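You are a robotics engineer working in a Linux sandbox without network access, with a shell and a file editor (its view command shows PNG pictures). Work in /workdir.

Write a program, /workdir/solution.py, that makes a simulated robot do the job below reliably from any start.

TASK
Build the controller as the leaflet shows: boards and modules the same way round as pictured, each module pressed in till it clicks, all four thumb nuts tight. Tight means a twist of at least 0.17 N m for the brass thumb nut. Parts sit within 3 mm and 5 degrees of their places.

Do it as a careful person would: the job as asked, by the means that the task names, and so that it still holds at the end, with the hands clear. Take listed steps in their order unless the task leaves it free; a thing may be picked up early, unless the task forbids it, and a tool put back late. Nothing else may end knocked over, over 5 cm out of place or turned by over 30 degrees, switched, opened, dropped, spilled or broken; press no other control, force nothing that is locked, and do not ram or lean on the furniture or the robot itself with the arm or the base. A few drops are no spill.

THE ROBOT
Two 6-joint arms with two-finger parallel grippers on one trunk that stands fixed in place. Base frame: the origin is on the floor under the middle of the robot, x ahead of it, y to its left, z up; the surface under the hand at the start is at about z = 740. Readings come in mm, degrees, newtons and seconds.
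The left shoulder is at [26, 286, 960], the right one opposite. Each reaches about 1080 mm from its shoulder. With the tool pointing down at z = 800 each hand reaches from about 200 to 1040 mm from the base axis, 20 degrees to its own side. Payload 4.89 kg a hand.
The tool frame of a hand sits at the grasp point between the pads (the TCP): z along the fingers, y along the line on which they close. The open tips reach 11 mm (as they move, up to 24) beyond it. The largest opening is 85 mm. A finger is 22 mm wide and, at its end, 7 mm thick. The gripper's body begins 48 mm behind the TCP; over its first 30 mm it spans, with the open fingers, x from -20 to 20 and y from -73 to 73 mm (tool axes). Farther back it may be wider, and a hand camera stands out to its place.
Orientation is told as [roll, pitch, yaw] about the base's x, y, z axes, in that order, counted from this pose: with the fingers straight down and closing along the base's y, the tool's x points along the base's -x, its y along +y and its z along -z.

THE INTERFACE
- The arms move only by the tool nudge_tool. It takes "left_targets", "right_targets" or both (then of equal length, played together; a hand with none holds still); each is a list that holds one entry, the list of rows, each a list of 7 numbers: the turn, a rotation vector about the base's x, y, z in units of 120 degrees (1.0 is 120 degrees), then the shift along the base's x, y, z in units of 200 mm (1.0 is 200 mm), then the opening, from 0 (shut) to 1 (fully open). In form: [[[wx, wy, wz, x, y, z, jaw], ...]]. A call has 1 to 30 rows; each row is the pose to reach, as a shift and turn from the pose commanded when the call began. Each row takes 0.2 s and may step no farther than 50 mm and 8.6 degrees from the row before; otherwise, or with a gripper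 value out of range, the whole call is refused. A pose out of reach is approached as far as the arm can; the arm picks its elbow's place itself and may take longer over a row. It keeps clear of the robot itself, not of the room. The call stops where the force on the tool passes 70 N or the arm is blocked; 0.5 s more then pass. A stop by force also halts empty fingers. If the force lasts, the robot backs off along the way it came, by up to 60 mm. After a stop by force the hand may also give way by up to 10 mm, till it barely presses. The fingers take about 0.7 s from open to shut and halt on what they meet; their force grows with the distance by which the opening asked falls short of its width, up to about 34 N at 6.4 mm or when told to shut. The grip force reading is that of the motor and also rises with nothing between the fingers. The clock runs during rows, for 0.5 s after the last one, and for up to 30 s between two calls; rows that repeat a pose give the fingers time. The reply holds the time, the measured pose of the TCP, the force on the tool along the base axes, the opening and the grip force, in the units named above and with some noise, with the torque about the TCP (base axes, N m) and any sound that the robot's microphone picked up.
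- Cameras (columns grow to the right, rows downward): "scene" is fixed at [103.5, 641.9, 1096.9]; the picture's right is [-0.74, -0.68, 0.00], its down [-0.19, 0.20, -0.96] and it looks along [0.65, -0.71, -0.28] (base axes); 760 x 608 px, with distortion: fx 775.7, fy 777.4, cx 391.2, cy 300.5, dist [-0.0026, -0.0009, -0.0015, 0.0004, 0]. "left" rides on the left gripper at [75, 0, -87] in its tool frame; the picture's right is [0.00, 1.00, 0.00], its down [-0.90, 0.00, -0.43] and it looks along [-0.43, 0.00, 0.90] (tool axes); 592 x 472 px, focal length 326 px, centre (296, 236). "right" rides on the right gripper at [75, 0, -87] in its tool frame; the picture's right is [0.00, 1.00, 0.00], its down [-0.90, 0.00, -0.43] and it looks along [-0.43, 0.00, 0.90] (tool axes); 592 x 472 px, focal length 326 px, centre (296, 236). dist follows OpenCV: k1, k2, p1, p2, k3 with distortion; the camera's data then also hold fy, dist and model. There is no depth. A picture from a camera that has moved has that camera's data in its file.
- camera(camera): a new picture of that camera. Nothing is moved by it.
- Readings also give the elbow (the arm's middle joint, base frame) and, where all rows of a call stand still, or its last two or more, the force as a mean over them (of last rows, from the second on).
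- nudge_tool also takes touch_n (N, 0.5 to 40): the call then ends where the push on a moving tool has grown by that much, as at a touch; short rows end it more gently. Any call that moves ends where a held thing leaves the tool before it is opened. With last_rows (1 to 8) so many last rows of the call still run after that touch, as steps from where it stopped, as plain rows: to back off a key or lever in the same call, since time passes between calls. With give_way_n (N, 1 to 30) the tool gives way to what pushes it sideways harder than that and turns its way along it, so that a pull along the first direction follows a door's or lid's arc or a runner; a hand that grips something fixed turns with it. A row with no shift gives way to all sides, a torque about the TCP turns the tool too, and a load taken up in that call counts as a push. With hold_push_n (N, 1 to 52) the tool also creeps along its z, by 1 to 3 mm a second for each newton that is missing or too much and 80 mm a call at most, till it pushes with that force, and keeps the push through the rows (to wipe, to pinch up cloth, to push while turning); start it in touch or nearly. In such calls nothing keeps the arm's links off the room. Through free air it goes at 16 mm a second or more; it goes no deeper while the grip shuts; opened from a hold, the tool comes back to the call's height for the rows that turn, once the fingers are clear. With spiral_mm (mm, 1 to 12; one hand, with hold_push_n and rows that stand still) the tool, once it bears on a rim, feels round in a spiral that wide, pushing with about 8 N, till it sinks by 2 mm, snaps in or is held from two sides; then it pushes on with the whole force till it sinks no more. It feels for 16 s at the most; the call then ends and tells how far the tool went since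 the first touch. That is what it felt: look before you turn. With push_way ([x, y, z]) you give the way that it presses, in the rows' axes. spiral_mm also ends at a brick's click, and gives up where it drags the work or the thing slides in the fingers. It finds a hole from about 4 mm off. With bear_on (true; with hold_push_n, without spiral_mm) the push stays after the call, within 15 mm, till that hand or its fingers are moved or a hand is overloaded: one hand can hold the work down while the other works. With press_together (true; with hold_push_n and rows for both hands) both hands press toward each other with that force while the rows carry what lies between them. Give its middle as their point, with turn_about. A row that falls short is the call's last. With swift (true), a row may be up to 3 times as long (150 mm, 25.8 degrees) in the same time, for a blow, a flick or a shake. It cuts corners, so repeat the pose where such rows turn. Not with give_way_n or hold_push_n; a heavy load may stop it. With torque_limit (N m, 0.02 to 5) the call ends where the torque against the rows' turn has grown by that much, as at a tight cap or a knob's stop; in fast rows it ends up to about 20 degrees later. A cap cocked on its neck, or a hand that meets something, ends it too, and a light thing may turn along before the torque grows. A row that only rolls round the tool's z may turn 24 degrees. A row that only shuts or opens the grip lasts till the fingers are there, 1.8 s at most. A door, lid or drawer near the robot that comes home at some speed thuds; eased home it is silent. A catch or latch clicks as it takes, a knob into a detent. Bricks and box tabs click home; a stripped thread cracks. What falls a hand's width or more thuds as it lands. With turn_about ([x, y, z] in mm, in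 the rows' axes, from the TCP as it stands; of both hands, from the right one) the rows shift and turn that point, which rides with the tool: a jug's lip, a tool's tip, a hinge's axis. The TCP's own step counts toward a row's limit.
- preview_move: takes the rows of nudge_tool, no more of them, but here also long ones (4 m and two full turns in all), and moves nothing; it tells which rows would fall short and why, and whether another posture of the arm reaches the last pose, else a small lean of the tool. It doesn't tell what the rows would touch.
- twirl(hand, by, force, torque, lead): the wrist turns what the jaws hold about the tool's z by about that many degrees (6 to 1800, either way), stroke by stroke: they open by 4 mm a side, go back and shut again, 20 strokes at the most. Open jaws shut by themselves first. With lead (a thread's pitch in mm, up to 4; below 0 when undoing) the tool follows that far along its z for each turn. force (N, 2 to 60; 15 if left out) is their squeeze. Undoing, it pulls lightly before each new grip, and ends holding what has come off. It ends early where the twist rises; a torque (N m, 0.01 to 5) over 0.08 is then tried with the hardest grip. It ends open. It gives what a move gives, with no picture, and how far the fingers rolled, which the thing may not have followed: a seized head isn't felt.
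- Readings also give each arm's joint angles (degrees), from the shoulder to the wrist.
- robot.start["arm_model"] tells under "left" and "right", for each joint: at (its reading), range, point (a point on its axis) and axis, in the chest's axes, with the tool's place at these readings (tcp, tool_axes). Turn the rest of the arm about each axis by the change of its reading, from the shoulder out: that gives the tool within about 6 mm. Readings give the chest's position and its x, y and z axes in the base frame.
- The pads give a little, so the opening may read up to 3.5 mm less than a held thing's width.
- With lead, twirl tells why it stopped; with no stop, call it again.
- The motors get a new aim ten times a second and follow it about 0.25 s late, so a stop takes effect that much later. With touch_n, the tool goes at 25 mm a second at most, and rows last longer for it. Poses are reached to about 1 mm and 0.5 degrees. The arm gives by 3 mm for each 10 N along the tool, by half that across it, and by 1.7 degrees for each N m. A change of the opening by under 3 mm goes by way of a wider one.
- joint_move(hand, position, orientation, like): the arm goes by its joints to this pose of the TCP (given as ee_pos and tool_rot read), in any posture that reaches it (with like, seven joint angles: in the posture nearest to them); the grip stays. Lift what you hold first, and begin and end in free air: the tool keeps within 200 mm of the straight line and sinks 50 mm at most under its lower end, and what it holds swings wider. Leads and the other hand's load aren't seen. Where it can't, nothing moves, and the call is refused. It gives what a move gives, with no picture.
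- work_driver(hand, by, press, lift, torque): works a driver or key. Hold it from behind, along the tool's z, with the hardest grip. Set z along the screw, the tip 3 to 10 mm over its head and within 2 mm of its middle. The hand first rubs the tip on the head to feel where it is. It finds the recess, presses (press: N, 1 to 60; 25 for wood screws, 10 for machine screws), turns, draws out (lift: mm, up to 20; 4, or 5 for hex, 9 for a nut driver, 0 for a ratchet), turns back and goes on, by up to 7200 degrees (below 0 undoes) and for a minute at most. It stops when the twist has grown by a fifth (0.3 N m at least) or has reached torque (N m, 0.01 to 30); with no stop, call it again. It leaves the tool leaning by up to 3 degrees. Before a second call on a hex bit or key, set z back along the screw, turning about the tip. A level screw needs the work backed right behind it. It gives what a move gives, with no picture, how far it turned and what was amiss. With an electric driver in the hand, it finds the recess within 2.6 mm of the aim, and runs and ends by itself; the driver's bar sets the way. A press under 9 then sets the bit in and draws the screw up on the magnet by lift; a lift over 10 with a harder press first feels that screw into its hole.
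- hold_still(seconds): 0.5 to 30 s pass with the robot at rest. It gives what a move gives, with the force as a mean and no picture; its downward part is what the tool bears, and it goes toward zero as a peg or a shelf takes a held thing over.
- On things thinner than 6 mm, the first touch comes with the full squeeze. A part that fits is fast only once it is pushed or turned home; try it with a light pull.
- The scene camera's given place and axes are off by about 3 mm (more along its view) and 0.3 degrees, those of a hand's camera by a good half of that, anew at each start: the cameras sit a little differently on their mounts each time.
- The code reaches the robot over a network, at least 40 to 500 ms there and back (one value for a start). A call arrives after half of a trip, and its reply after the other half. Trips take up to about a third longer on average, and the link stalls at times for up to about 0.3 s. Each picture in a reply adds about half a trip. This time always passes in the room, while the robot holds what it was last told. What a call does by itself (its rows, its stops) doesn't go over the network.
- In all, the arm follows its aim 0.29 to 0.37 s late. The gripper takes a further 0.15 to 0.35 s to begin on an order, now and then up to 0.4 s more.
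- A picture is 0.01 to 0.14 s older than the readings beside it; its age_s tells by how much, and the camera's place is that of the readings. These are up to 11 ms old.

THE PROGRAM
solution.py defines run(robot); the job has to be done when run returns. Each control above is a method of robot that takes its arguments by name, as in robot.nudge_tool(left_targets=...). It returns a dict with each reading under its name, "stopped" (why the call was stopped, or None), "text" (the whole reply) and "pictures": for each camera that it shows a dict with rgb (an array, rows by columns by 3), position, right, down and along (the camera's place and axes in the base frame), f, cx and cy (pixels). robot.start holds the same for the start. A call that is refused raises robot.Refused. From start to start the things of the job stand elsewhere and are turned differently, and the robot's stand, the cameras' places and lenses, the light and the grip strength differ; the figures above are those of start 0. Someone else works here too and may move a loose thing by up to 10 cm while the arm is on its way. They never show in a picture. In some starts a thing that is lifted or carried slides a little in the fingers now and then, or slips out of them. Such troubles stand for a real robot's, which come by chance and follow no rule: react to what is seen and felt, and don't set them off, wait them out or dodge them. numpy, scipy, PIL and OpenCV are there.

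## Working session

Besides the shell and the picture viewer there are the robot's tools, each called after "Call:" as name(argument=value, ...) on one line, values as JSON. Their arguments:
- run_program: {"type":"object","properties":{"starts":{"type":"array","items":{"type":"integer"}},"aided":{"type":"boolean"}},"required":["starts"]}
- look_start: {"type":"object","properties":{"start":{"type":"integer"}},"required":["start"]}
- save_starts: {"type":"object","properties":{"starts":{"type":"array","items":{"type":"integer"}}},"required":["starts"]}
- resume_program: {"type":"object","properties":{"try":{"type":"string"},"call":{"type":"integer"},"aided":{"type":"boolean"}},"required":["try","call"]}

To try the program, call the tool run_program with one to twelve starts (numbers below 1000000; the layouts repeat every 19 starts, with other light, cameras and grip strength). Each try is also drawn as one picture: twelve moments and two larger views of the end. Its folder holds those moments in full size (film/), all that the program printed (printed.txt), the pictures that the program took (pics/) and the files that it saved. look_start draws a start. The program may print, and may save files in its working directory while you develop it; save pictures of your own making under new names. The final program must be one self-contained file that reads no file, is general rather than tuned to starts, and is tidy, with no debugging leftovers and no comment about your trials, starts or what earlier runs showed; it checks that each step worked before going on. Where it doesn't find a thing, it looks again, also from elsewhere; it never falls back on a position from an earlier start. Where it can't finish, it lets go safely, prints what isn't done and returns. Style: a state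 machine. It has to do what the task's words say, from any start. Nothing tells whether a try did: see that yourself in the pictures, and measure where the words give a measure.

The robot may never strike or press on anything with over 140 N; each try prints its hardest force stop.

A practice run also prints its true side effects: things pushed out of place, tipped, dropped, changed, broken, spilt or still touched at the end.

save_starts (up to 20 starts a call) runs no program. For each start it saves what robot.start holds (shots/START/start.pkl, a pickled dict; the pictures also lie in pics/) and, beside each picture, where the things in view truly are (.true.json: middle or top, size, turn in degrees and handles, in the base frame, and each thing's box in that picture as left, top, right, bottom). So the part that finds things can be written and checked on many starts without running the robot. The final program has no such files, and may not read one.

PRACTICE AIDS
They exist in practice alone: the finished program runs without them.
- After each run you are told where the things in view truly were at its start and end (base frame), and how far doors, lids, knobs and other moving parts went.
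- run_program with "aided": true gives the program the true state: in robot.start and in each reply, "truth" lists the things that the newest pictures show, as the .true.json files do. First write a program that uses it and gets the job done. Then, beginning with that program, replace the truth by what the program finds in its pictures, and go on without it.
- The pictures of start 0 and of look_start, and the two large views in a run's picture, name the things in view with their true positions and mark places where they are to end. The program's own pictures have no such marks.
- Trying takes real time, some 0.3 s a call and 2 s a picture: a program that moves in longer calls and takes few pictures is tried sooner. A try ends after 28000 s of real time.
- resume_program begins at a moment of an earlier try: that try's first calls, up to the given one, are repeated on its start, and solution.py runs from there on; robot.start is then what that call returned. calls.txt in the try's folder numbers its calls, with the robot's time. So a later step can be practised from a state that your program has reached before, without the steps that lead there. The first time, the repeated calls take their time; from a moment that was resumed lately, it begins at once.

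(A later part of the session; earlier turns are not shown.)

View /workdir/v/c.png

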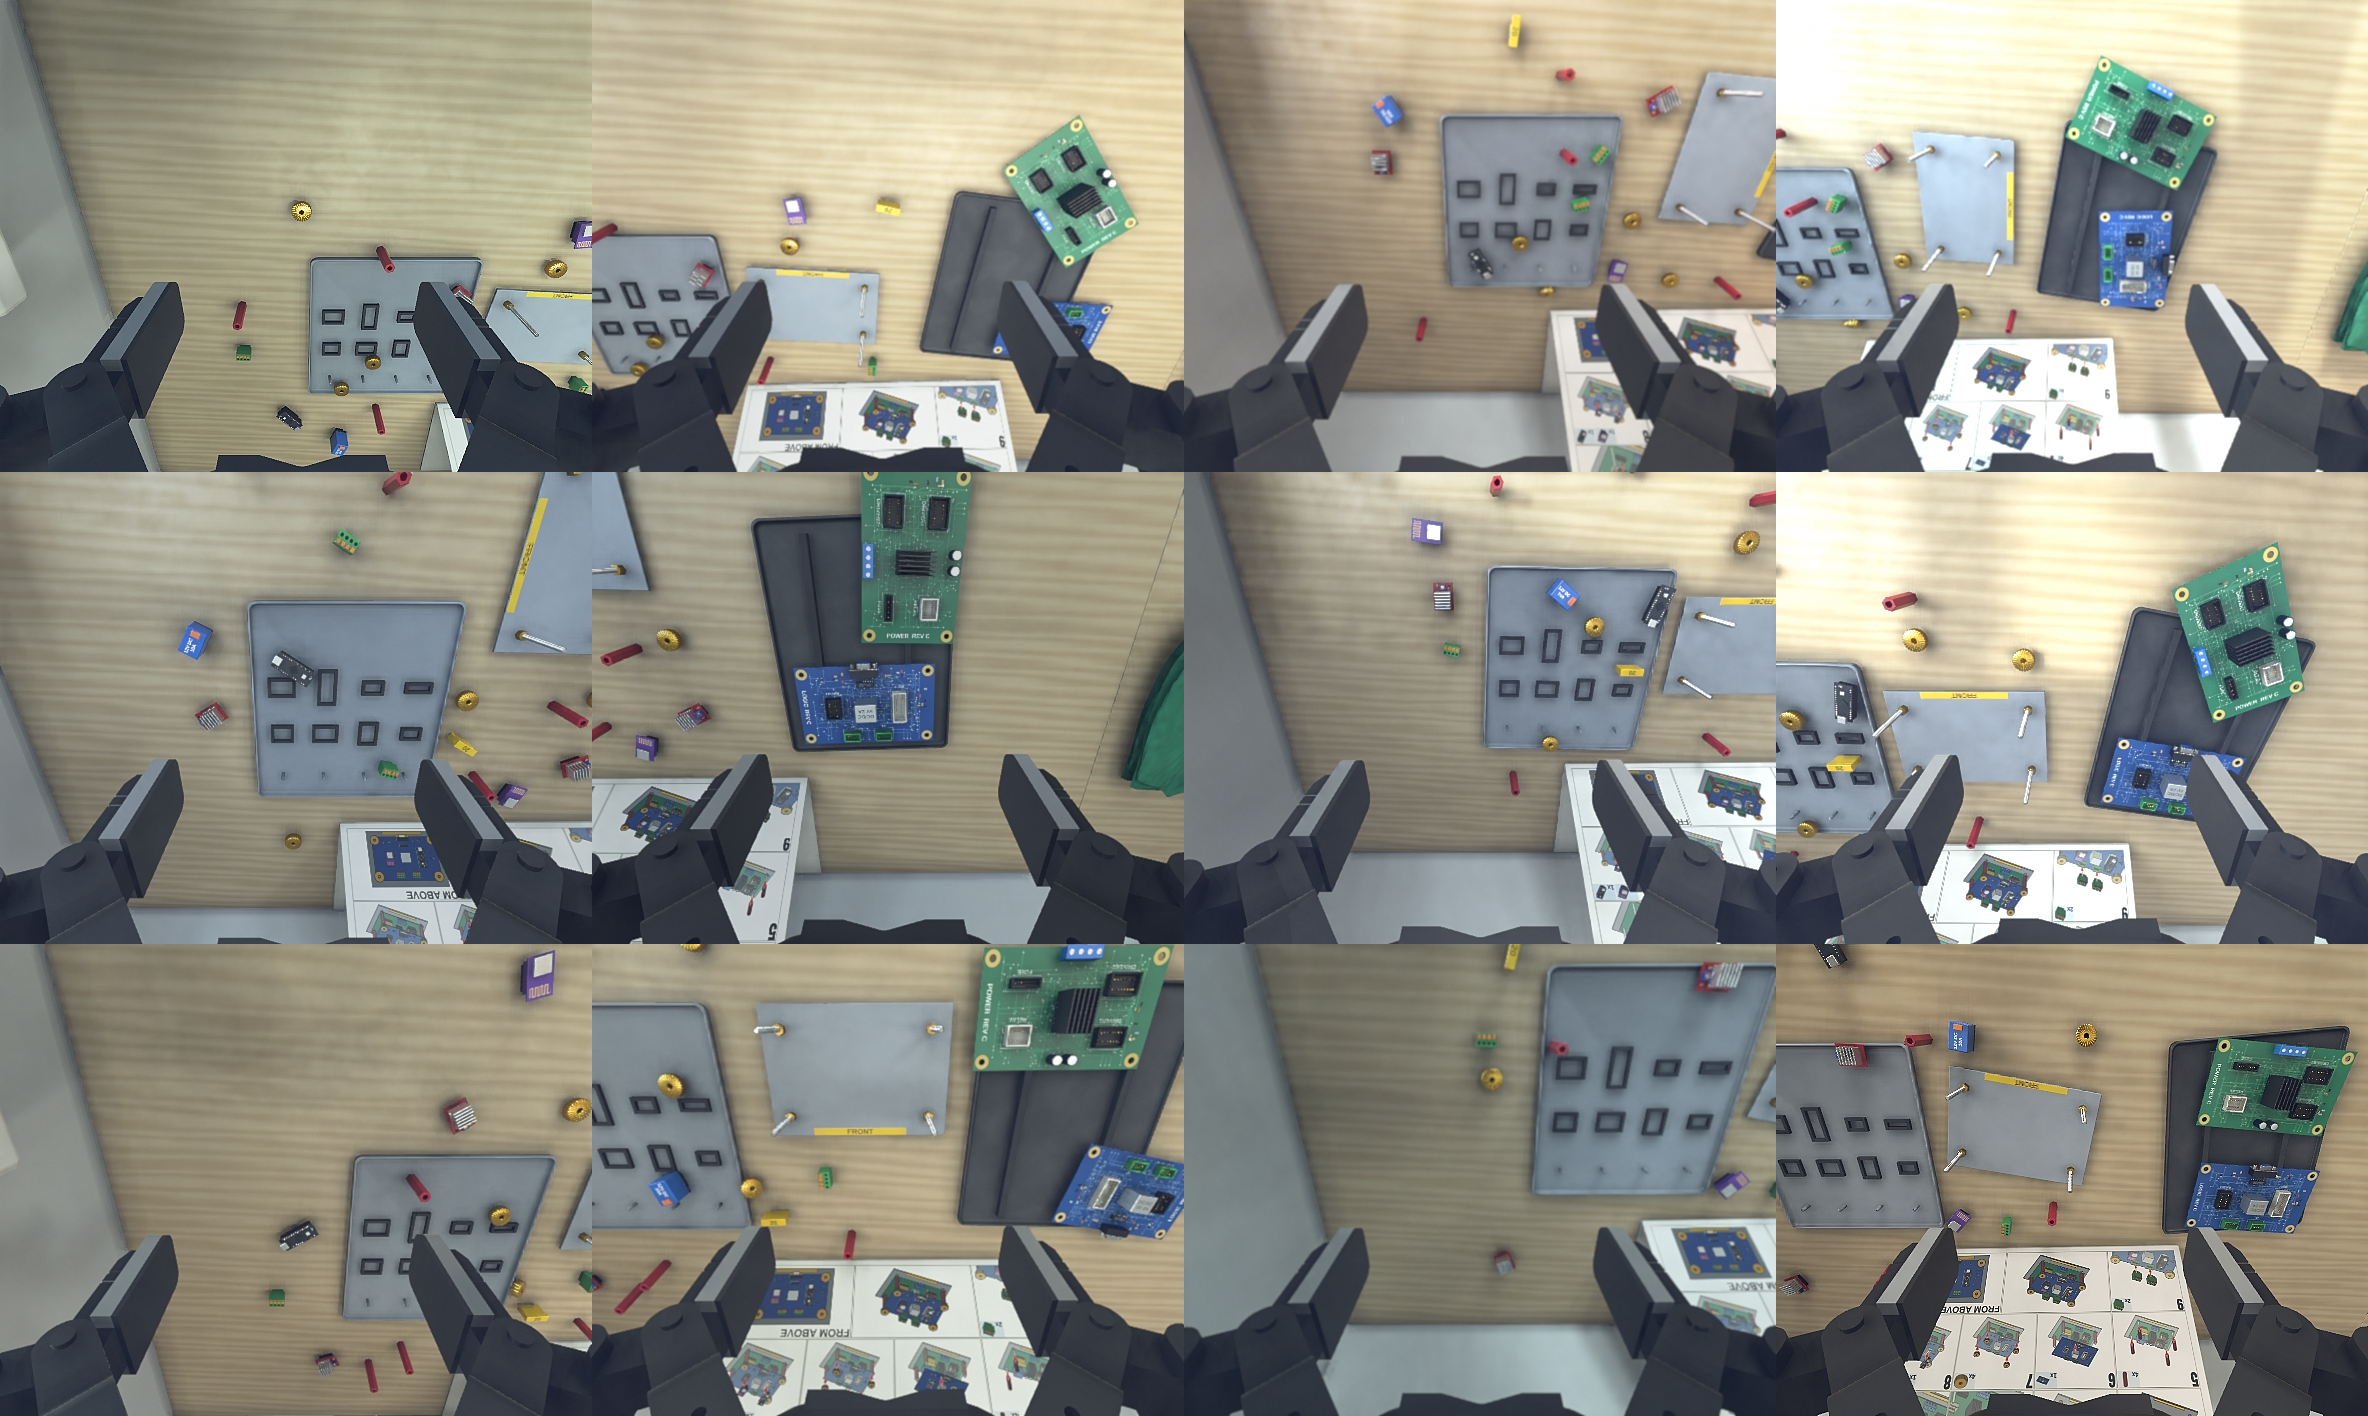

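View /workdir/v/b.png

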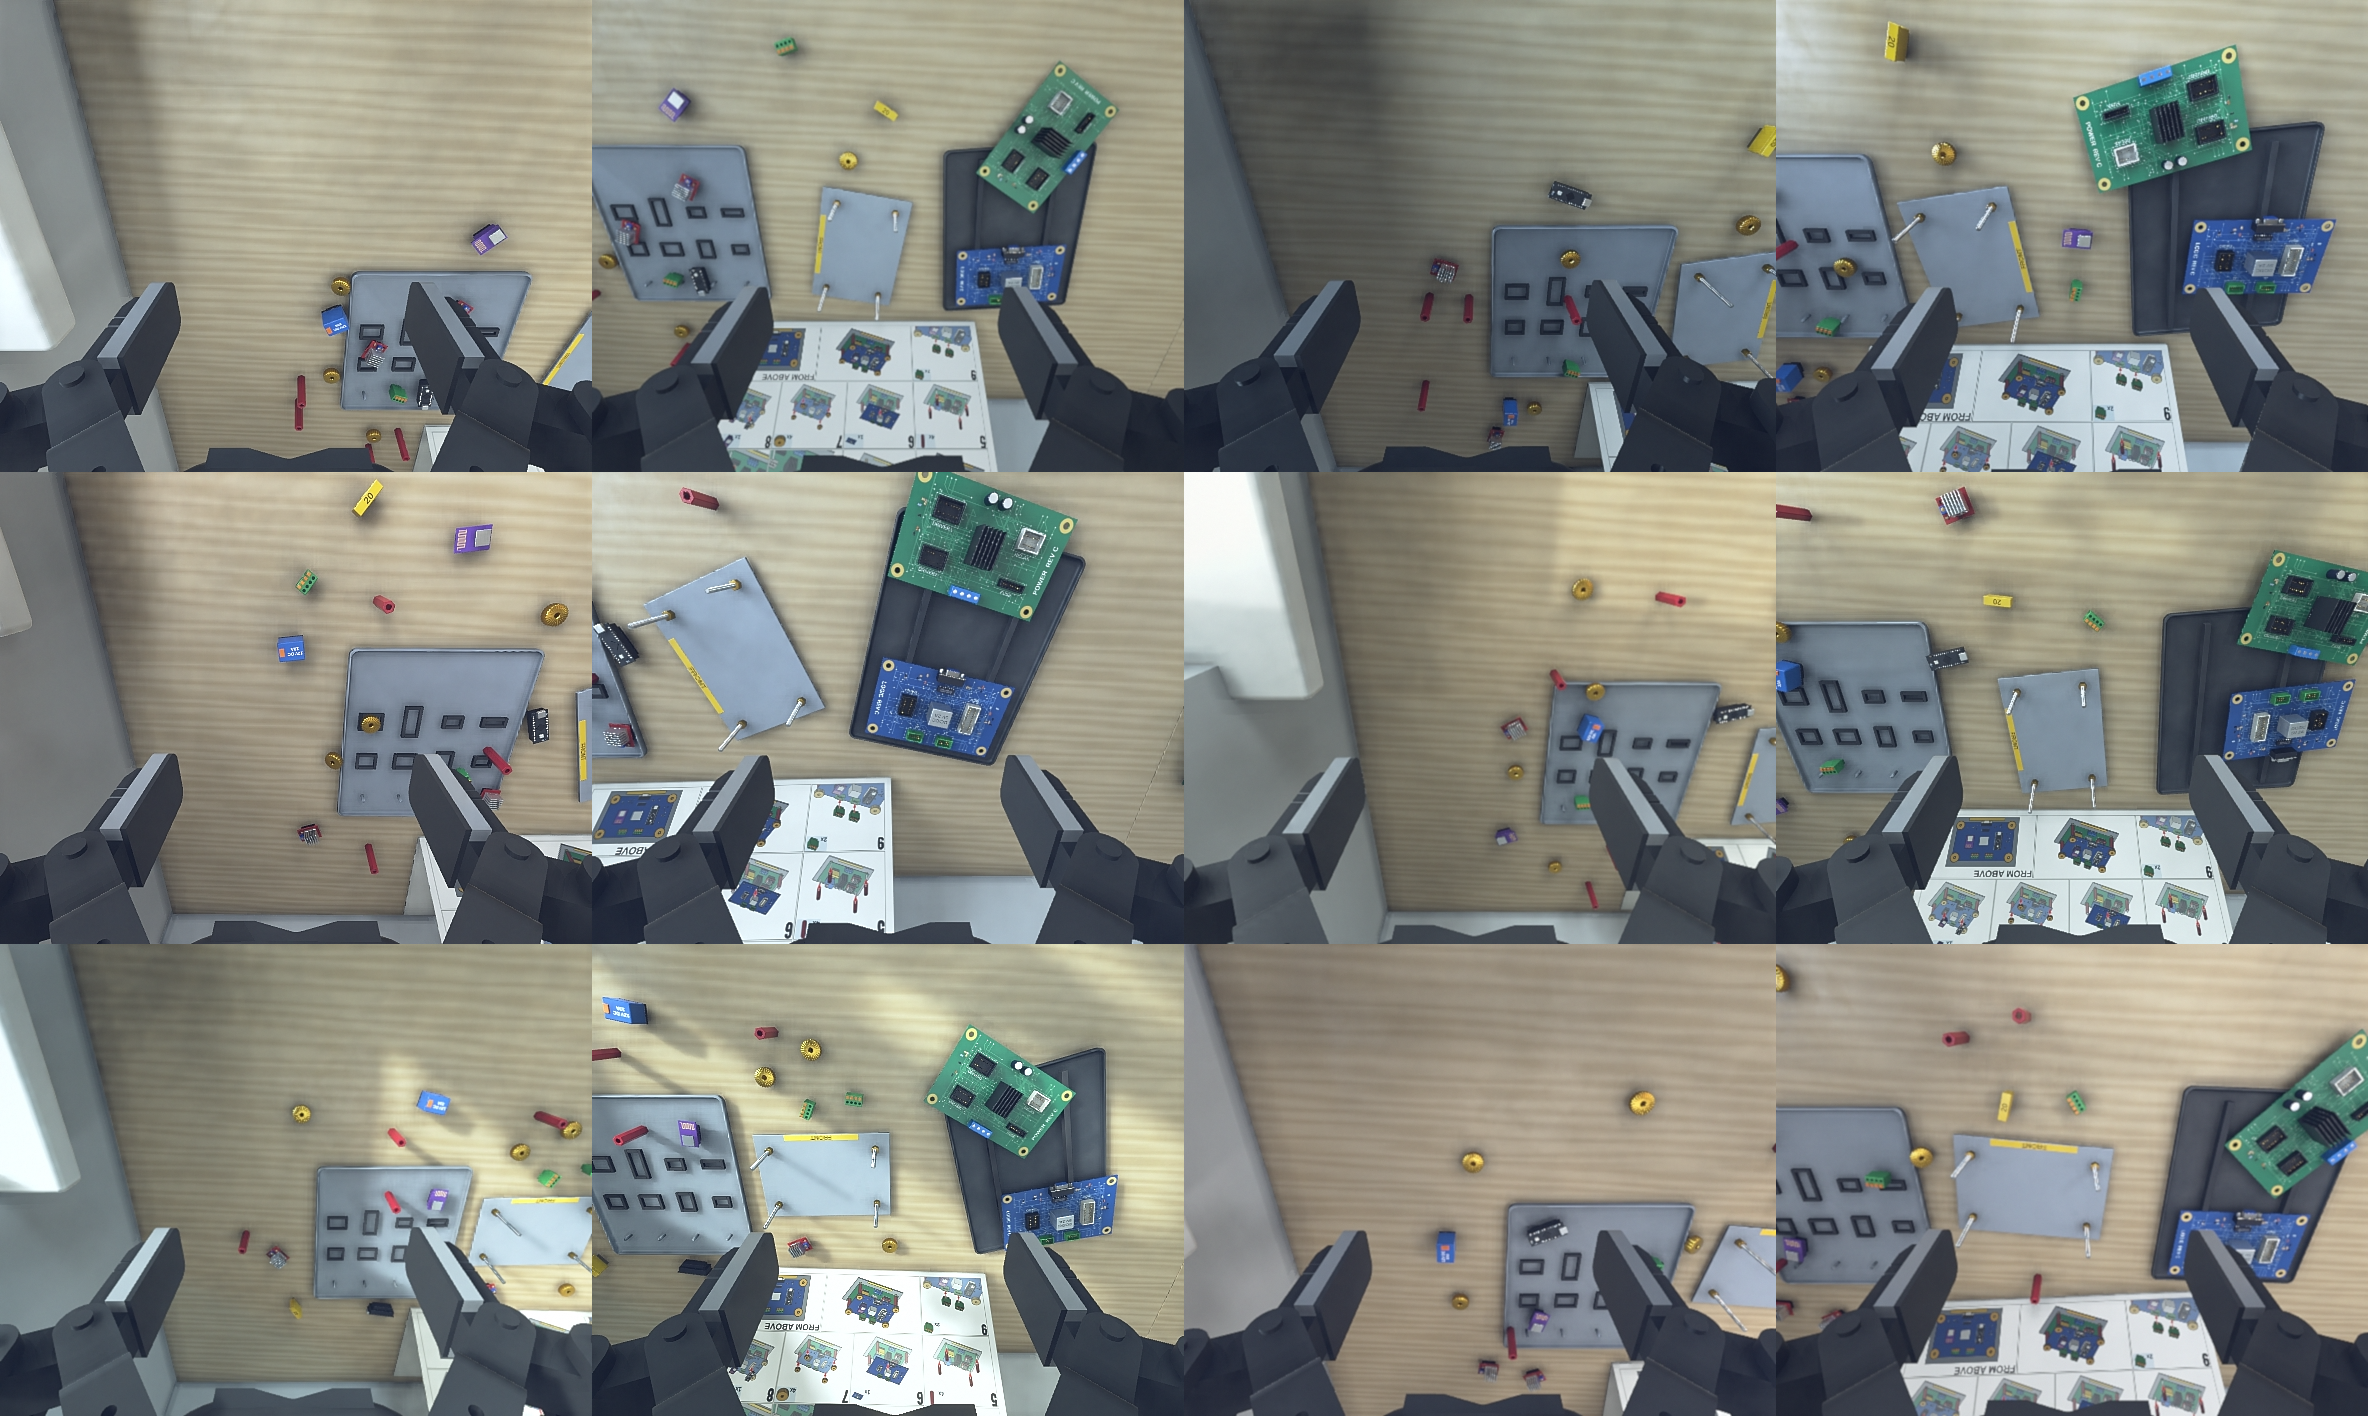

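```bash
cd /workdir; mkdir -p dev; cat > dev/geo.py <<'E'
import numpy as np, pickle
def ray(c,u,v):
    d=np.array(c['along'])+(u-c['cx'])/c['f']*np.array(c['right'])+(v-c['cy'])/c.get('fy',c['f'])*np.array(c['down'])
    return d/np.linalg.norm(d)
def hit(c,u,v,val,ax=2):
    d=ray(c,u,v);p=np.array(c['position']);return p+d*(val-p[ax])/d[ax]
def proj(c,P):
    q=np.asarray(P,float)-c['position'];z=q@c['along']
    return np.stack([c['cx']+c['f']*(q@c['right'])/z,c['cy']+c.get('fy',c['f'])*(q@c['down'])/z],-1)
E
python -c "
from dev.geo import *
d=pickle.load(open('shots/0/start.pkl','rb'))['pictures']
s=d['scene']
a=hit(s,139.5,407,741);b=hit(s,393.5,323,741);print(a,b)
print(hit(s,50,160,a[1],1),hit(s,322,139,b[1],1))
r=d['right']
print(hit(r,155,0,740),hit(r,218,436,740),hit(r,400,436,740))
"
cat > dev/xlib.py <<'E'
import numpy as np, pickle, time
from scipy.spatial.transform import Rotation as Rot
R0=np.diag([-1.,1,-1])
def RR(yaw=0,pitch=0,roll=0): return Rot.from_euler('xyz',[roll,pitch,yaw],degrees=True).as_matrix()@R0
CAM=np.array([75.,0,-87]); AL=np.array([-.43,0,.903])
class Arm:
    def __init__(s,robot,name):
        s.r=robot;s.n=name;s.last=robot.start;s.sync();s.jaw=min(1,robot.start[name+'_gripper_width']/85)
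    def meas(s):
        r=s.last[s.n+'_tool_rot'];return np.array(s.last[s.n+'_ee_pos'],float),RR(r[2],r[1],r[0])
    def sync(s): s.p,s.R=s.meas()
    def rows(s,poses,**kw):
        rows=[list(np.degrees(Rot.from_matrix(R@s.R.T).as_rotvec())/120)+list((np.array(p)-s.p)/200)+[float(j)] for p,R,j in poses]
        s.last=s.r.nudge_tool(**{s.n+'_targets':[[[float(x) for x in r] for r in rows]]},**kw)
        s.p,s.R,s.jaw=np.array(poses[-1][0],float),poses[-1][1],poses[-1][2]
        if s.last['stopped'] or 'hold_push_n' in kw or 'give_way_n' in kw: s.sync()
        return s.last
    def go(s,p=None,R=None,w=None,step=45,rstep=8,hold=0,**kw):
        p=s.p if p is None else np.array(p,float);R=s.R if R is None else R;j=s.jaw if w is None else w/85
        rv=Rot.from_matrix(R@s.R.T).as_rotvec()
        n=max(1,int(np.ceil(max(np.linalg.norm(p-s.p)/step,np.degrees(np.linalg.norm(rv))/rstep))))
        ps=[(s.p+(p-s.p)*k/n,Rot.from_rotvec(rv*k/n).as_matrix()@s.R,j) for k in range(1,n+1)]
        ps+=[ps[-1]]*hold
        for i in range(0,len(ps),30):
            s.rows(ps[i:i+30],**kw)
            if s.last['stopped']: print('STOP',s.last['stopped']);break
        return s.last
    def look(s,t,dist,yaw,pitch=0,name=None):
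        R=RR(yaw,pitch);p=np.array(t)-R@(AL*dist+CAM)
        s.go(p,R,hold=2);return s.pic(name)
    def pic(s,name):
        r=s.r.camera(camera=s.n)
        if name: pickle.dump(r,open(name+'.pkl','wb'))
        return r
    def show(s,tag=''):
        l=s.last;n=s.n
        extra=[x for x in l['text'].split('\n') if not x.startswith(('left_','right_','time','chest'))]
        print(tag,'t',l['time'],'cmd',s.p.round(1),'pos',l[n+'_ee_pos'],l[n+'_tool_rot'],'F',l[n+'_ft_force'],'M',l[n+'_moment'],'w',l[n+'_gripper_width'],l[n+'_gripper_force'],'stop',l['stopped'],extra)
E
cat dev/xlib.py - > solution.py <<'E'
def run(robot):
    L=Arm(robot,'left');R=Arm(robot,'right')
    print([k for k in dir(robot) if not k.startswith('_')])
    print(robot.start.get('truth'))
    t=time.time()
    r=L.go(L.p+[0,0,-20]);print(r['text'],list(r),list(r['pictures']),time.time()-t);t=time.time()
    r=L.pic('t');print(r['text'],list(r),list(r['pictures']),time.time()-t)
    print(r.get('truth'))
    r=robot.hold_still(seconds=1);print(r['text'])
    r=robot.preview_move(left_targets=[[[0,0,0,3,0,0,1]]]);print(r)
    r=robot.preview_move(left_targets=[[[0,0,1.5,0,0,0,1]]]);print(r)
    r=robot.preview_move(left_targets=[[[0,0,.5,0,0,0,1]]]);print(r)
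    r=robot.preview_move(right_targets=[[[0,0,0,0,3,0,1]]]);print(r)
E
```

```text
[856.3013918  238.75930652 741.        ] [ 854.26111665 -183.53924897  741.        ]
[1008.09166042  238.75930652 1004.8324547 ] [1003.43635735 -183.53924897 1005.48256661]
[ 394.38017772 -588.89432665  740.        ] [1043.58007025 -594.81011235  740.        ] [1042.83169228 -266.02509602  740.        ]
```

Call:
run_program(starts=[0], aided=true)

```text
start 0: the program ran to its end; ended at 4 s after 7 calls; force stops 0; side effects: none; picture: runs/002_start0/film.png
truly, at the start (base frame, mm): controller base middle [668.0, 40.0, 775.0], turned -90.0 degrees; power board middle [502.0, 157.0, 756.0], turned -67.0 degrees; logic board middle [742.0, 298.0, 765.0], turned -90.0 degrees; long red spacer middle [488.0, -163.0, 763.0], turned 134.0 degrees; long red spacer middle [766.0, -390.0, 763.0], turned 168.0 degrees; long red spacer middle [737.0, -138.0, 767.0], turned -17.0 degrees; long red spacer middle [652.0, -74.0, 763.0], turned 26.0 degrees; motor driver module middle [652.0, -379.0, 753.0], turned 146.0 degrees; motor driver module middle [888.0, -289.0, 753.0], turned 116.0 degrees; plug-in relay middle [884.0, -227.0, 758.0], turned 25.0 degrees; blade fuse middle [603.0, -133.0, 758.0], turned 29.0 degrees; processor module middle [467.0, -40.0, 750.0], turned 51.0 degrees; radio module middle [778.0, -106.0, 754.0], turned -80.0 degrees; terminal plug middle [792.0, 115.0, 752.0], turned 30.0 degrees; terminal plug middle [797.0, 3.0, 752.0], turned -171.0 degrees; brass thumb nut middle [554.0, -353.0, 746.0], turned -163.0 degrees
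truly, at the end (base frame, mm): controller base middle [668.0, 40.0, 775.0], turned -90.0 degrees; power board middle [502.0, 157.0, 756.0], turned -67.0 degrees; logic board middle [742.0, 298.0, 765.0], turned -90.0 degrees; long red spacer middle [488.0, -163.0, 763.0], turned 134.0 degrees; long red spacer middle [766.0, -390.0, 763.0], turned 168.0 degrees; long red spacer middle [737.0, -138.0, 767.0], turned -17.0 degrees; long red spacer middle [652.0, -74.0, 763.0], turned 26.0 degrees; motor driver module middle [652.0, -379.0, 753.0], turned 146.0 degrees; motor driver module middle [888.0, -289.0, 753.0], turned 116.0 degrees; plug-in relay middle [884.0, -227.0, 758.0], turned 25.0 degrees; blade fuse middle [603.0, -133.0, 758.0], turned 29.0 degrees; processor module middle [467.0, -40.0, 750.0], turned 51.0 degrees; radio module middle [778.0, -106.0, 754.0], turned -80.0 degrees; terminal plug middle [792.0, 115.0, 752.0], turned 30.0 degrees; terminal plug middle [797.0, 3.0, 752.0], turned -171.0 degrees; brass thumb nut middle [554.0, -353.0, 746.0], turned -163.0 degrees
y 66.0 mm and 0.0 degrees; no clear posture reaches the last pose from here; it does with the tool turned by [21.0, 21.0, 0.0] degrees about the base axes)', 'truth': [{'name': 'controller base', 'centre': [668.0, 40.0, 775.0], 'size': [184.0, 128.0, 71.0], 'yaw': -90.0, 'tilt': 0, 'foot_top_z': [740.0, 811.0]}, {'name': 'power board', 'centre': [502.0, 157.0, 756.0], 'size': [160.0, 100.0, 32.0], 'yaw': -67.0, 'tilt': 0, 'foot_top_z': [740.0, 772.0]}, {'name': 'logic board', 'centre': [742.0, 298.0, 765.0], 'size': [160.0, 106.0, 23.0], 'yaw': -90.0, 'tilt': 0, 'foot_top_z': [754.0, 777.0]}, {'name': 'long red spacer', 'centre': [488.0, -163.0, 763.0], 'size': [13.0, 13.0, 46.0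], 'yaw': 134.0, 'tilt': 0, 'foot_top_z': [740.0, 786.0]}, {'name': 'long red spacer', 'centre': [766.0, -390.0, 763.0], 'size': [13.0, 13.0, 46.0], 'yaw': 168.0, 'tilt': 0, 'foot_top_z': [740.0, 786.0]}, {'name': 'long red spacer', 'centre': [737.0, -138.0, 767.0], 'size': [13.0, 13.0, 46.0], 'yaw': -17.0, 'tilt': 0, 'foot_top_z': [744.0, 790.0]}, {'name': 'long red spacer', 'centre': [652.0, -74.0, 763.0], 'size': [13.0, 13.0, 46.0], 'yaw': 26.0, 'tilt': 0, 'foot_top_z': [740.0, 786.0]}, {'name': 'motor driver module', 'centre': [652.0, -379.0, 753.0], 'size': [32.0, 24.0, 25.0], 'yaw': 146.0, 'tilt': 0, 'foot_top_z': [740.0, 765.0]}, {'name': 'motor driver module', 'centre': [888.0, -289.0, 753.0], 'size': [32.0, 24.0, 25.0], 'yaw': 116.0, 'tilt': 0, 'foot_top_z': [740.0, 765.0]}, {'name': 'plug-in relay', 'centre': [884.0, -227.0, 758.0], 'size': [28.0, 21.0, 36.0], 'yaw': 25.0, 'tilt': 0, 'foot_top_z': [740.0, 776.0]}, {'name': 'blade fuse', 'centre': [603.0, -133.0, 758.0], 'size': [29.0, 9.0, 28.0], 'yaw': 29.0, 'tilt': 0, 'foot_top_z': [744.0, 772.0]}, {'name': 'processor module', 'centre': [467.0, -40.0, 750.0], 'size': [19.0, 48.0, 21.0], 'yaw': 51.0, 'tilt': 0, 'foot_top_z': [740.0, 761.0]}, {'name': 'radio module', 'centre': [778.0, -106.0, 754.0], 'size': [22.0, 34.0, 20.0], 'yaw': -80.0, 'tilt': 0, 'foot_top_z': [744.0, 764.0]}, {'name': 'terminal plug', 'centre': [792.0, 115.0, 752.0], 'size': [21.0, 13.0, 25.0], 'yaw': 30.0, 'tilt': 0, 'foot_top_z': [740.0, 765.0]}, {'name': 'terminal plug', 'centre': [797.0, 3.0, 752.0], 'size': [21.0, 13.0, 25.0], 'yaw': -171.0, 'tilt': 0, 'foot_top_z': [740.0, 765.0]}, {'name': 'brass thumb nut', 'centre': [554.0, -353.0, 746.0], 'size': [24.0, 24.0, 13.0], 'yaw': -163.0, 'tilt': 0, 'foot_top_z': [740.0, 753.0]}], 'pictures':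 {}}
```

```bash
cd /workdir; ls -R runs/ | head -50; cut -c1-420 runs/002_start0/printed.txt; cat runs/002_start0/calls.txt
```

```text
runs/:
002_start0

runs/002_start0:
calls.txt
film
film.png
pics
printed.txt
solution.py
t.pkl

runs/002_start0/film:
00_0s.png
01_0s.png
02_0s.png
03_0s.png
04_0s.png
05_0s.png
06_4s.png
07_4s.png
08_4s.png
09_4s.png
10_4s.png
11_4s.png

runs/002_start0/pics:
000_left.json
000_left.png
000_right.json
000_right.png
000_scene.json
000_scene.png
002_left.json
002_left.png
['Refused', 'start']
[{'name': 'controller base', 'centre': [668.0, 40.0, 775.0], 'size': [184.0, 128.0, 71.0], 'yaw': -90.0, 'tilt': 0, 'foot_top_z': [740.0, 811.0]}, {'name': 'power board', 'centre': [502.0, 157.0, 756.0], 'size': [160.0, 100.0, 32.0], 'yaw': -67.0, 'tilt': 0, 'foot_top_z': [740.0, 772.0]}, {'name': 'logic board', 'centre': [742.0, 298.0, 765.0], 'size': [160.0, 106.0, 23.0], 'yaw': -90.0, 'tilt': 0, 'foot_top_z': [754
time: 1.6
left_ee_pos: [537.2, 160.1, 1049.5]
left_tool_rot: [0.0, 0.0, 0.0]
left_ft_force: [-0.1, 0.4, 0.5]
left_moment: [-0.01, 0.0, 0.01]
left_gripper_width: 85.4
left_gripper_force: 0.1
left_joint angles: [14.3, 6.1, 0.0, 97.3, 103.5, 90.0, 14.3]
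left_elbow: [104.8, 403.8, 1384.3]
right_ee_pos: [538.3, -454.0, 1029.2]
right_tool_rot: [0.0, 0.0, 0.0]
right_ft_force: [0.4, 0.1, 0.3]
right_moment: [0.02, -0.03, -0.02]
right_gripper_width: 85.4
right_gripper_force: 0.0
right_joint angles: [-20.3, -2.0, 0.0, 108.8, 106.8, 90.0, -20.3]
right_elbow: [48.9, -404.6, 1385.6]
left joints allow a turn about the tool's z of: [190.0, -160.0]
chest position: [-0.0, -0.1, 960.1]
chest axes: [[1.0, 0.0, 0.0], [0.0, 1.0, 0.0], [0.0, 0.0, 1.0]] ['stopped', 'text', 'time', 'left_ee_pos', 'left_tool_rot', 'left_ft_force', 'left_moment', 'left_gripper_width', 'left_gripper_force', 'left_joint angles', 'left_elbow', 'right_ee_pos', 'right_tool_rot', 'right_ft_force', 'right_moment', 'right_gripper_width', 'right_gripper_force', 'right_joint angles', 'right_elbow', "left joints allow a turn about th
taken ['stopped', 'text', 'taken', 'truth', 'pictures'] ['left'] 1.1885700225830078
[{'name': 'controller base', 'centre': [668.0, 40.0, 775.0], 'size': [184.0, 128.0, 71.0], 'yaw': -90.0, 'tilt': 0, 'foot_top_z': [740.0, 811.0]}, {'name': 'power board', 'centre': [502.0, 157.0, 756.0], 'size': [160.0, 100.0, 32.0], 'yaw': -67.0, 'tilt': 0, 'foot_top_z': [740.0, 772.0]}, {'name': 'logic board', 'centre': [742.0, 298.0, 765.0], 'size': [160.0, 106.0, 23.0], 'yaw': -90.0, 'tilt': 0, 'foot_top_z': [754
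time: 3.6
left_ee_pos: [537.2, 160.1, 1049.5]
left_tool_rot: [0.0, 0.0, 0.0]
left_ft_force: [0.0, -0.4, 1.2]
left_mean force: [-0.1, 0.03, -0.13]
left_moment: [-0.01, 0.02, 0.0]
left_gripper_width: 85.4
left_gripper_force: 0.1
left_joint angles: [14.3, 6.1, 0.0, 97.3, 103.5, 90.0, 14.3]
left_elbow: [104.8, 403.8, 1384.3]
right_ee_pos: [538.3, -454.0, 1029.2]
right_tool_rot: [0.0, 0.0, 0.0]
right_ft_force: [1.1, -0.1, 0.3]
right_mean force: [-0.06, -0.11, -0.17]
right_moment: [-0.01, -0.04, -0.02]
right_gripper_width: 85.4
right_gripper_force: 0.1
right_joint angles: [-20.3, -2.0, 0.0, 108.8, 106.8, 90.0, -20.3]
right_elbow: [48.9, -404.6, 1385.6]
chest position: [-0.0, -0.1, 960.1]
chest axes: [[1.0, 0.0, 0.0], [0.0, 1.0, 0.0], [0.0, 0.0, 1.0]]
{'stopped': None, 'text': 'left hand would fall short: row 1 (row 1: joint 3 at its end (1 is at the shoulder); short by 259.0 mm and 0.0 degrees; no clear posture reaches the last pose from here)', 'left hand would fall short': 'row 1 (row 1: joint 3 at its end (1 is at the shoulder); short by 259.0 mm and 0.0 degrees; no clear posture reaches the last pose from here)', 'truth': [{'name': 'controller base', 'centre'
{'stopped': None, 'text': 'left hand would fall short: row 1 (row 1: joint 6 at its end (1 is at the shoulder); short by 2.0 mm and 19.0 degrees; another posture of the arm reaches the last pose)', 'left hand would fall short': 'row 1 (row 1: joint 6 at its end (1 is at the shoulder); short by 2.0 mm and 19.0 degrees; another posture of the arm reaches the last pose)', 'truth': [{'name': 'controller base', 'centre': 
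{'stopped': None, 'text': 'every row is in reach', 'every row is in reach': '', 'truth': [{'name': 'controller base', 'centre': [668.0, 40.0, 775.0], 'size': [184.0, 128.0, 71.0], 'yaw': -90.0, 'tilt': 0, 'foot_top_z': [740.0, 811.0]}, {'name': 'power board', 'centre': [502.0, 157.0, 756.0], 'size': [160.0, 100.0, 32.0], 'yaw': -67.0, 'tilt': 0, 'foot_top_z': [740.0, 772.0]}, {'name': 'logic board', 'centre': [742.0,
{'stopped': None, 'text': 'right hand would fall short: row 1 (row 1: the arm would meet the other arm; short by 66.0 mm and 0.0 degrees; no clear posture reaches the last pose from here; it does with the tool turned by [21.0, 21.0, 0.0] degrees about the base axes)', 'right hand would fall short': 'row 1 (row 1: the arm would meet the other arm; short by 66.0 mm and 0.0 degrees; no clear posture reaches the last pos
1 1.6 s nudge_tool
2 1.8 s camera
3 3.6 s hold_still
4 3.8 s preview_move
5 4.0 s preview_move
6 4.2 s preview_move
7 4.4 s preview_move
```

View /workdir/runs/002_start0/film.png

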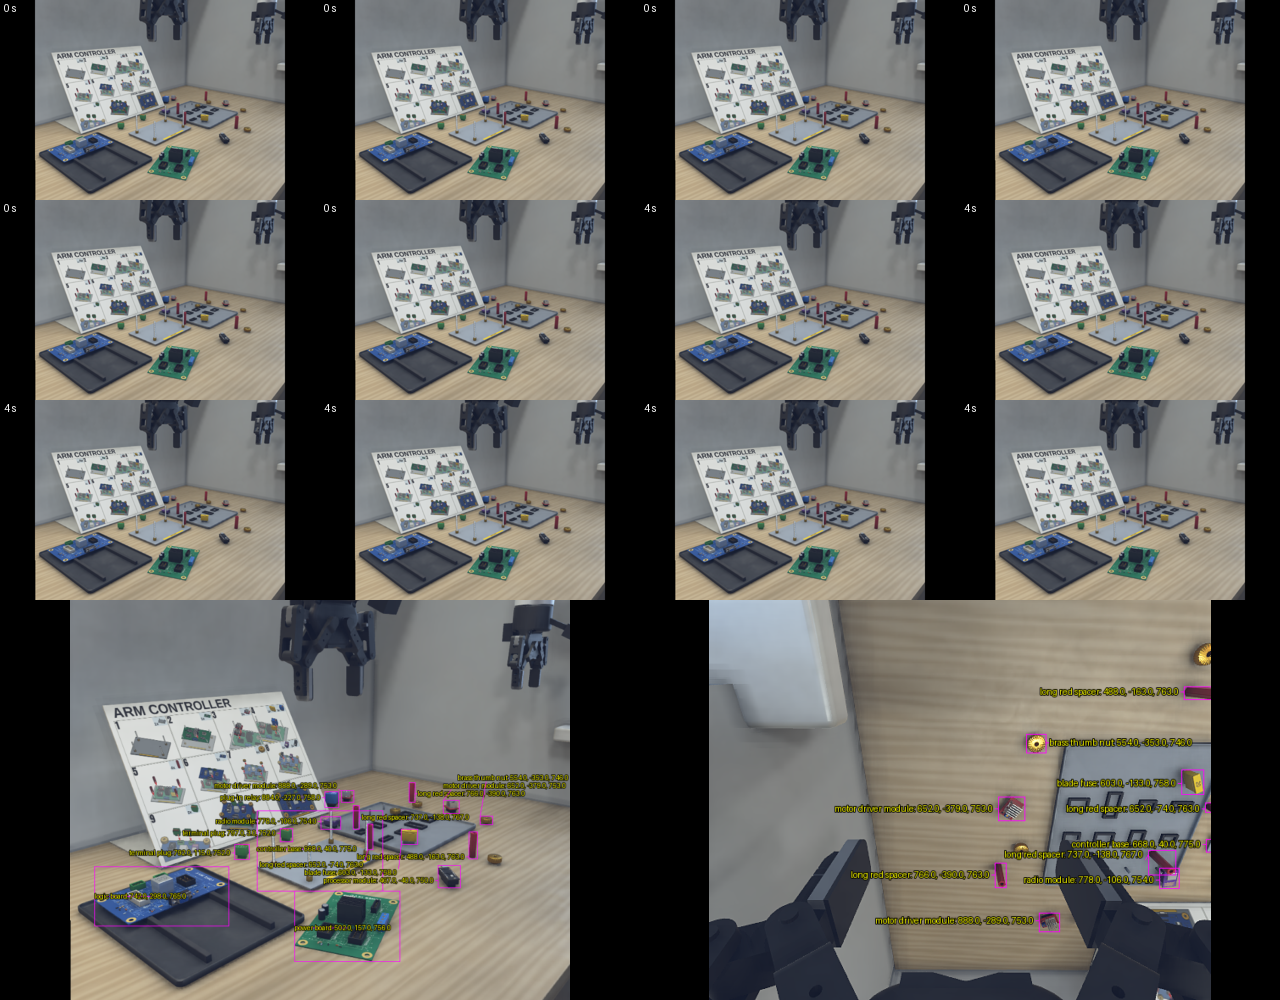

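```bash
cd /workdir; cat dev/xlib.py - > solution.py <<'E'
def run(robot):
    L=Arm(robot,'left');R=Arm(robot,'right')
    T=robot.start['truth']
    for i,f in enumerate((0.74,0.46,0.17)):
        for j,y in enumerate((180,80,-25,-125)):
            L.look([855+151*f,y,741+264*f],145 if i<2 else 150,0,-34.5 if i<2 else -25,f'leaf{i}{j}')
    L.go([600,100,950],RR(0))
    for k,t in enumerate(T[:3]):
        for yaw in (0,90,-90):
            L.look(t['centre'][:2]+[750],230,yaw,0,f'p{k}_{yaw}')
        L.look(t['centre'][:2]+[750],230 if k==0 else 170,0,25.5,f'p{k}_top')
        L.go(L.p+[0,0,60])
    L.go([450,450,1000],RR(0))
    for k,t in enumerate(T):
        if k in (3,7,9,10,11,12,14,15):
            c=np.array(t['centre'])
            R.go([c[0]-50,c[1],920],RR(0))
            for yaw in (-80,0,80):
                R.look(c,165 if k not in(14,) else 175,yaw,0,f'p{k}_{yaw}')
            R.look(c,155,0,25.5,f'p{k}_top') if k not in (9,12,14) else None
            R.go(R.p+[0,0,60])
E
```

```text
(no output)
```

Call:
run_program(starts=[0], aided=true)

```text
start 0: the program ran to its end; ended at 221 s after 127 calls; force stops 0; side effects: none; picture: runs/003_start0/film.png
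truly, at the start (base frame, mm): controller base middle [668.0, 40.0, 775.0], turned -90.0 degrees; power board middle [502.0, 157.0, 756.0], turned -67.0 degrees; logic board middle [742.0, 298.0, 765.0], turned -90.0 degrees; long red spacer middle [488.0, -163.0, 763.0], turned 134.0 degrees; long red spacer middle [766.0, -390.0, 763.0], turned 168.0 degrees; long red spacer middle [737.0, -138.0, 767.0], turned -17.0 degrees; long red spacer middle [652.0, -74.0, 763.0], turned 26.0 degrees; motor driver module middle [652.0, -379.0, 753.0], turned 146.0 degrees; motor driver module middle [888.0, -289.0, 753.0], turned 116.0 degrees; plug-in relay middle [884.0, -227.0, 758.0], turned 25.0 degrees; blade fuse middle [603.0, -133.0, 758.0], turned 29.0 degrees; processor module middle [467.0, -40.0, 750.0], turned 51.0 degrees; radio module middle [778.0, -106.0, 754.0], turned -80.0 degrees; terminal plug middle [792.0, 115.0, 752.0], turned 30.0 degrees; terminal plug middle [797.0, 3.0, 752.0], turned -171.0 degrees; brass thumb nut middle [554.0, -353.0, 746.0], turned -163.0 degrees
truly, at the end (base frame, mm): controller base middle [668.0, 40.0, 775.0], turned -90.0 degrees; power board middle [502.0, 157.0, 756.0], turned -67.0 degrees; logic board middle [742.0, 298.0, 765.0], turned -90.0 degrees; long red spacer middle [488.0, -163.0, 763.0], turned 134.0 degrees; long red spacer middle [766.0, -390.0, 763.0], turned 168.0 degrees; long red spacer middle [737.0, -138.0, 767.0], turned -17.0 degrees; long red spacer middle [652.0, -74.0, 763.0], turned 26.0 degrees; motor driver module middle [652.0, -379.0, 753.0], turned 146.0 degrees; motor driver module middle [888.0, -289.0, 753.0], turned 116.0 degrees; plug-in relay middle [884.0, -227.0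, 758.0], turned 25.0 degrees; blade fuse middle [603.0, -133.0, 758.0], turned 29.0 degrees; processor module middle [467.0, -40.0, 750.0], turned 51.0 degrees; radio module middle [778.0, -106.0, 754.0], turned -80.0 degrees; terminal plug middle [792.0, 115.0, 752.0], turned 30.0 degrees; terminal plug middle [797.0, 3.0, 752.0], turned -171.0 degrees; brass thumb nut middle [554.0, -353.0, 746.0], turned -163.0 degrees
```

```bash
cd /workdir; cat runs/003_start0/printed.txt; cat >> dev/geo.py <<'E'
import cv2,glob,json,os
def ld(f):
    return list(pickle.load(open(f,'rb'))['pictures'].values())[0]
def save(n,im): cv2.imwrite(f'/workdir/v/{n}.png',np.clip(im,0,255).astype(np.uint8)[...,::-1] if im.ndim==3 else np.clip(im,0,255).astype(np.uint8))
def grid(ims,n):
    ims=list(ims)
    while len(ims)%n: ims.append(np.zeros_like(ims[0]))
    return np.vstack([np.hstack(ims[i:i+n]) for i in range(0,len(ims),n)])
def up(im,k): return cv2.resize(im,None,fx=k,fy=k,interpolation=cv2.INTER_CUBIC)
E
python -c "
from dev.geo import *
for i in range(3):
  save(f'l{i}',grid([up(ld(f'runs/003_start0/leaf{i}{j}.pkl')['rgb'][120:350,160:440][::-1,::-1],3.4) for j in range(4)],2))
"
```

```text
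(no output)
```

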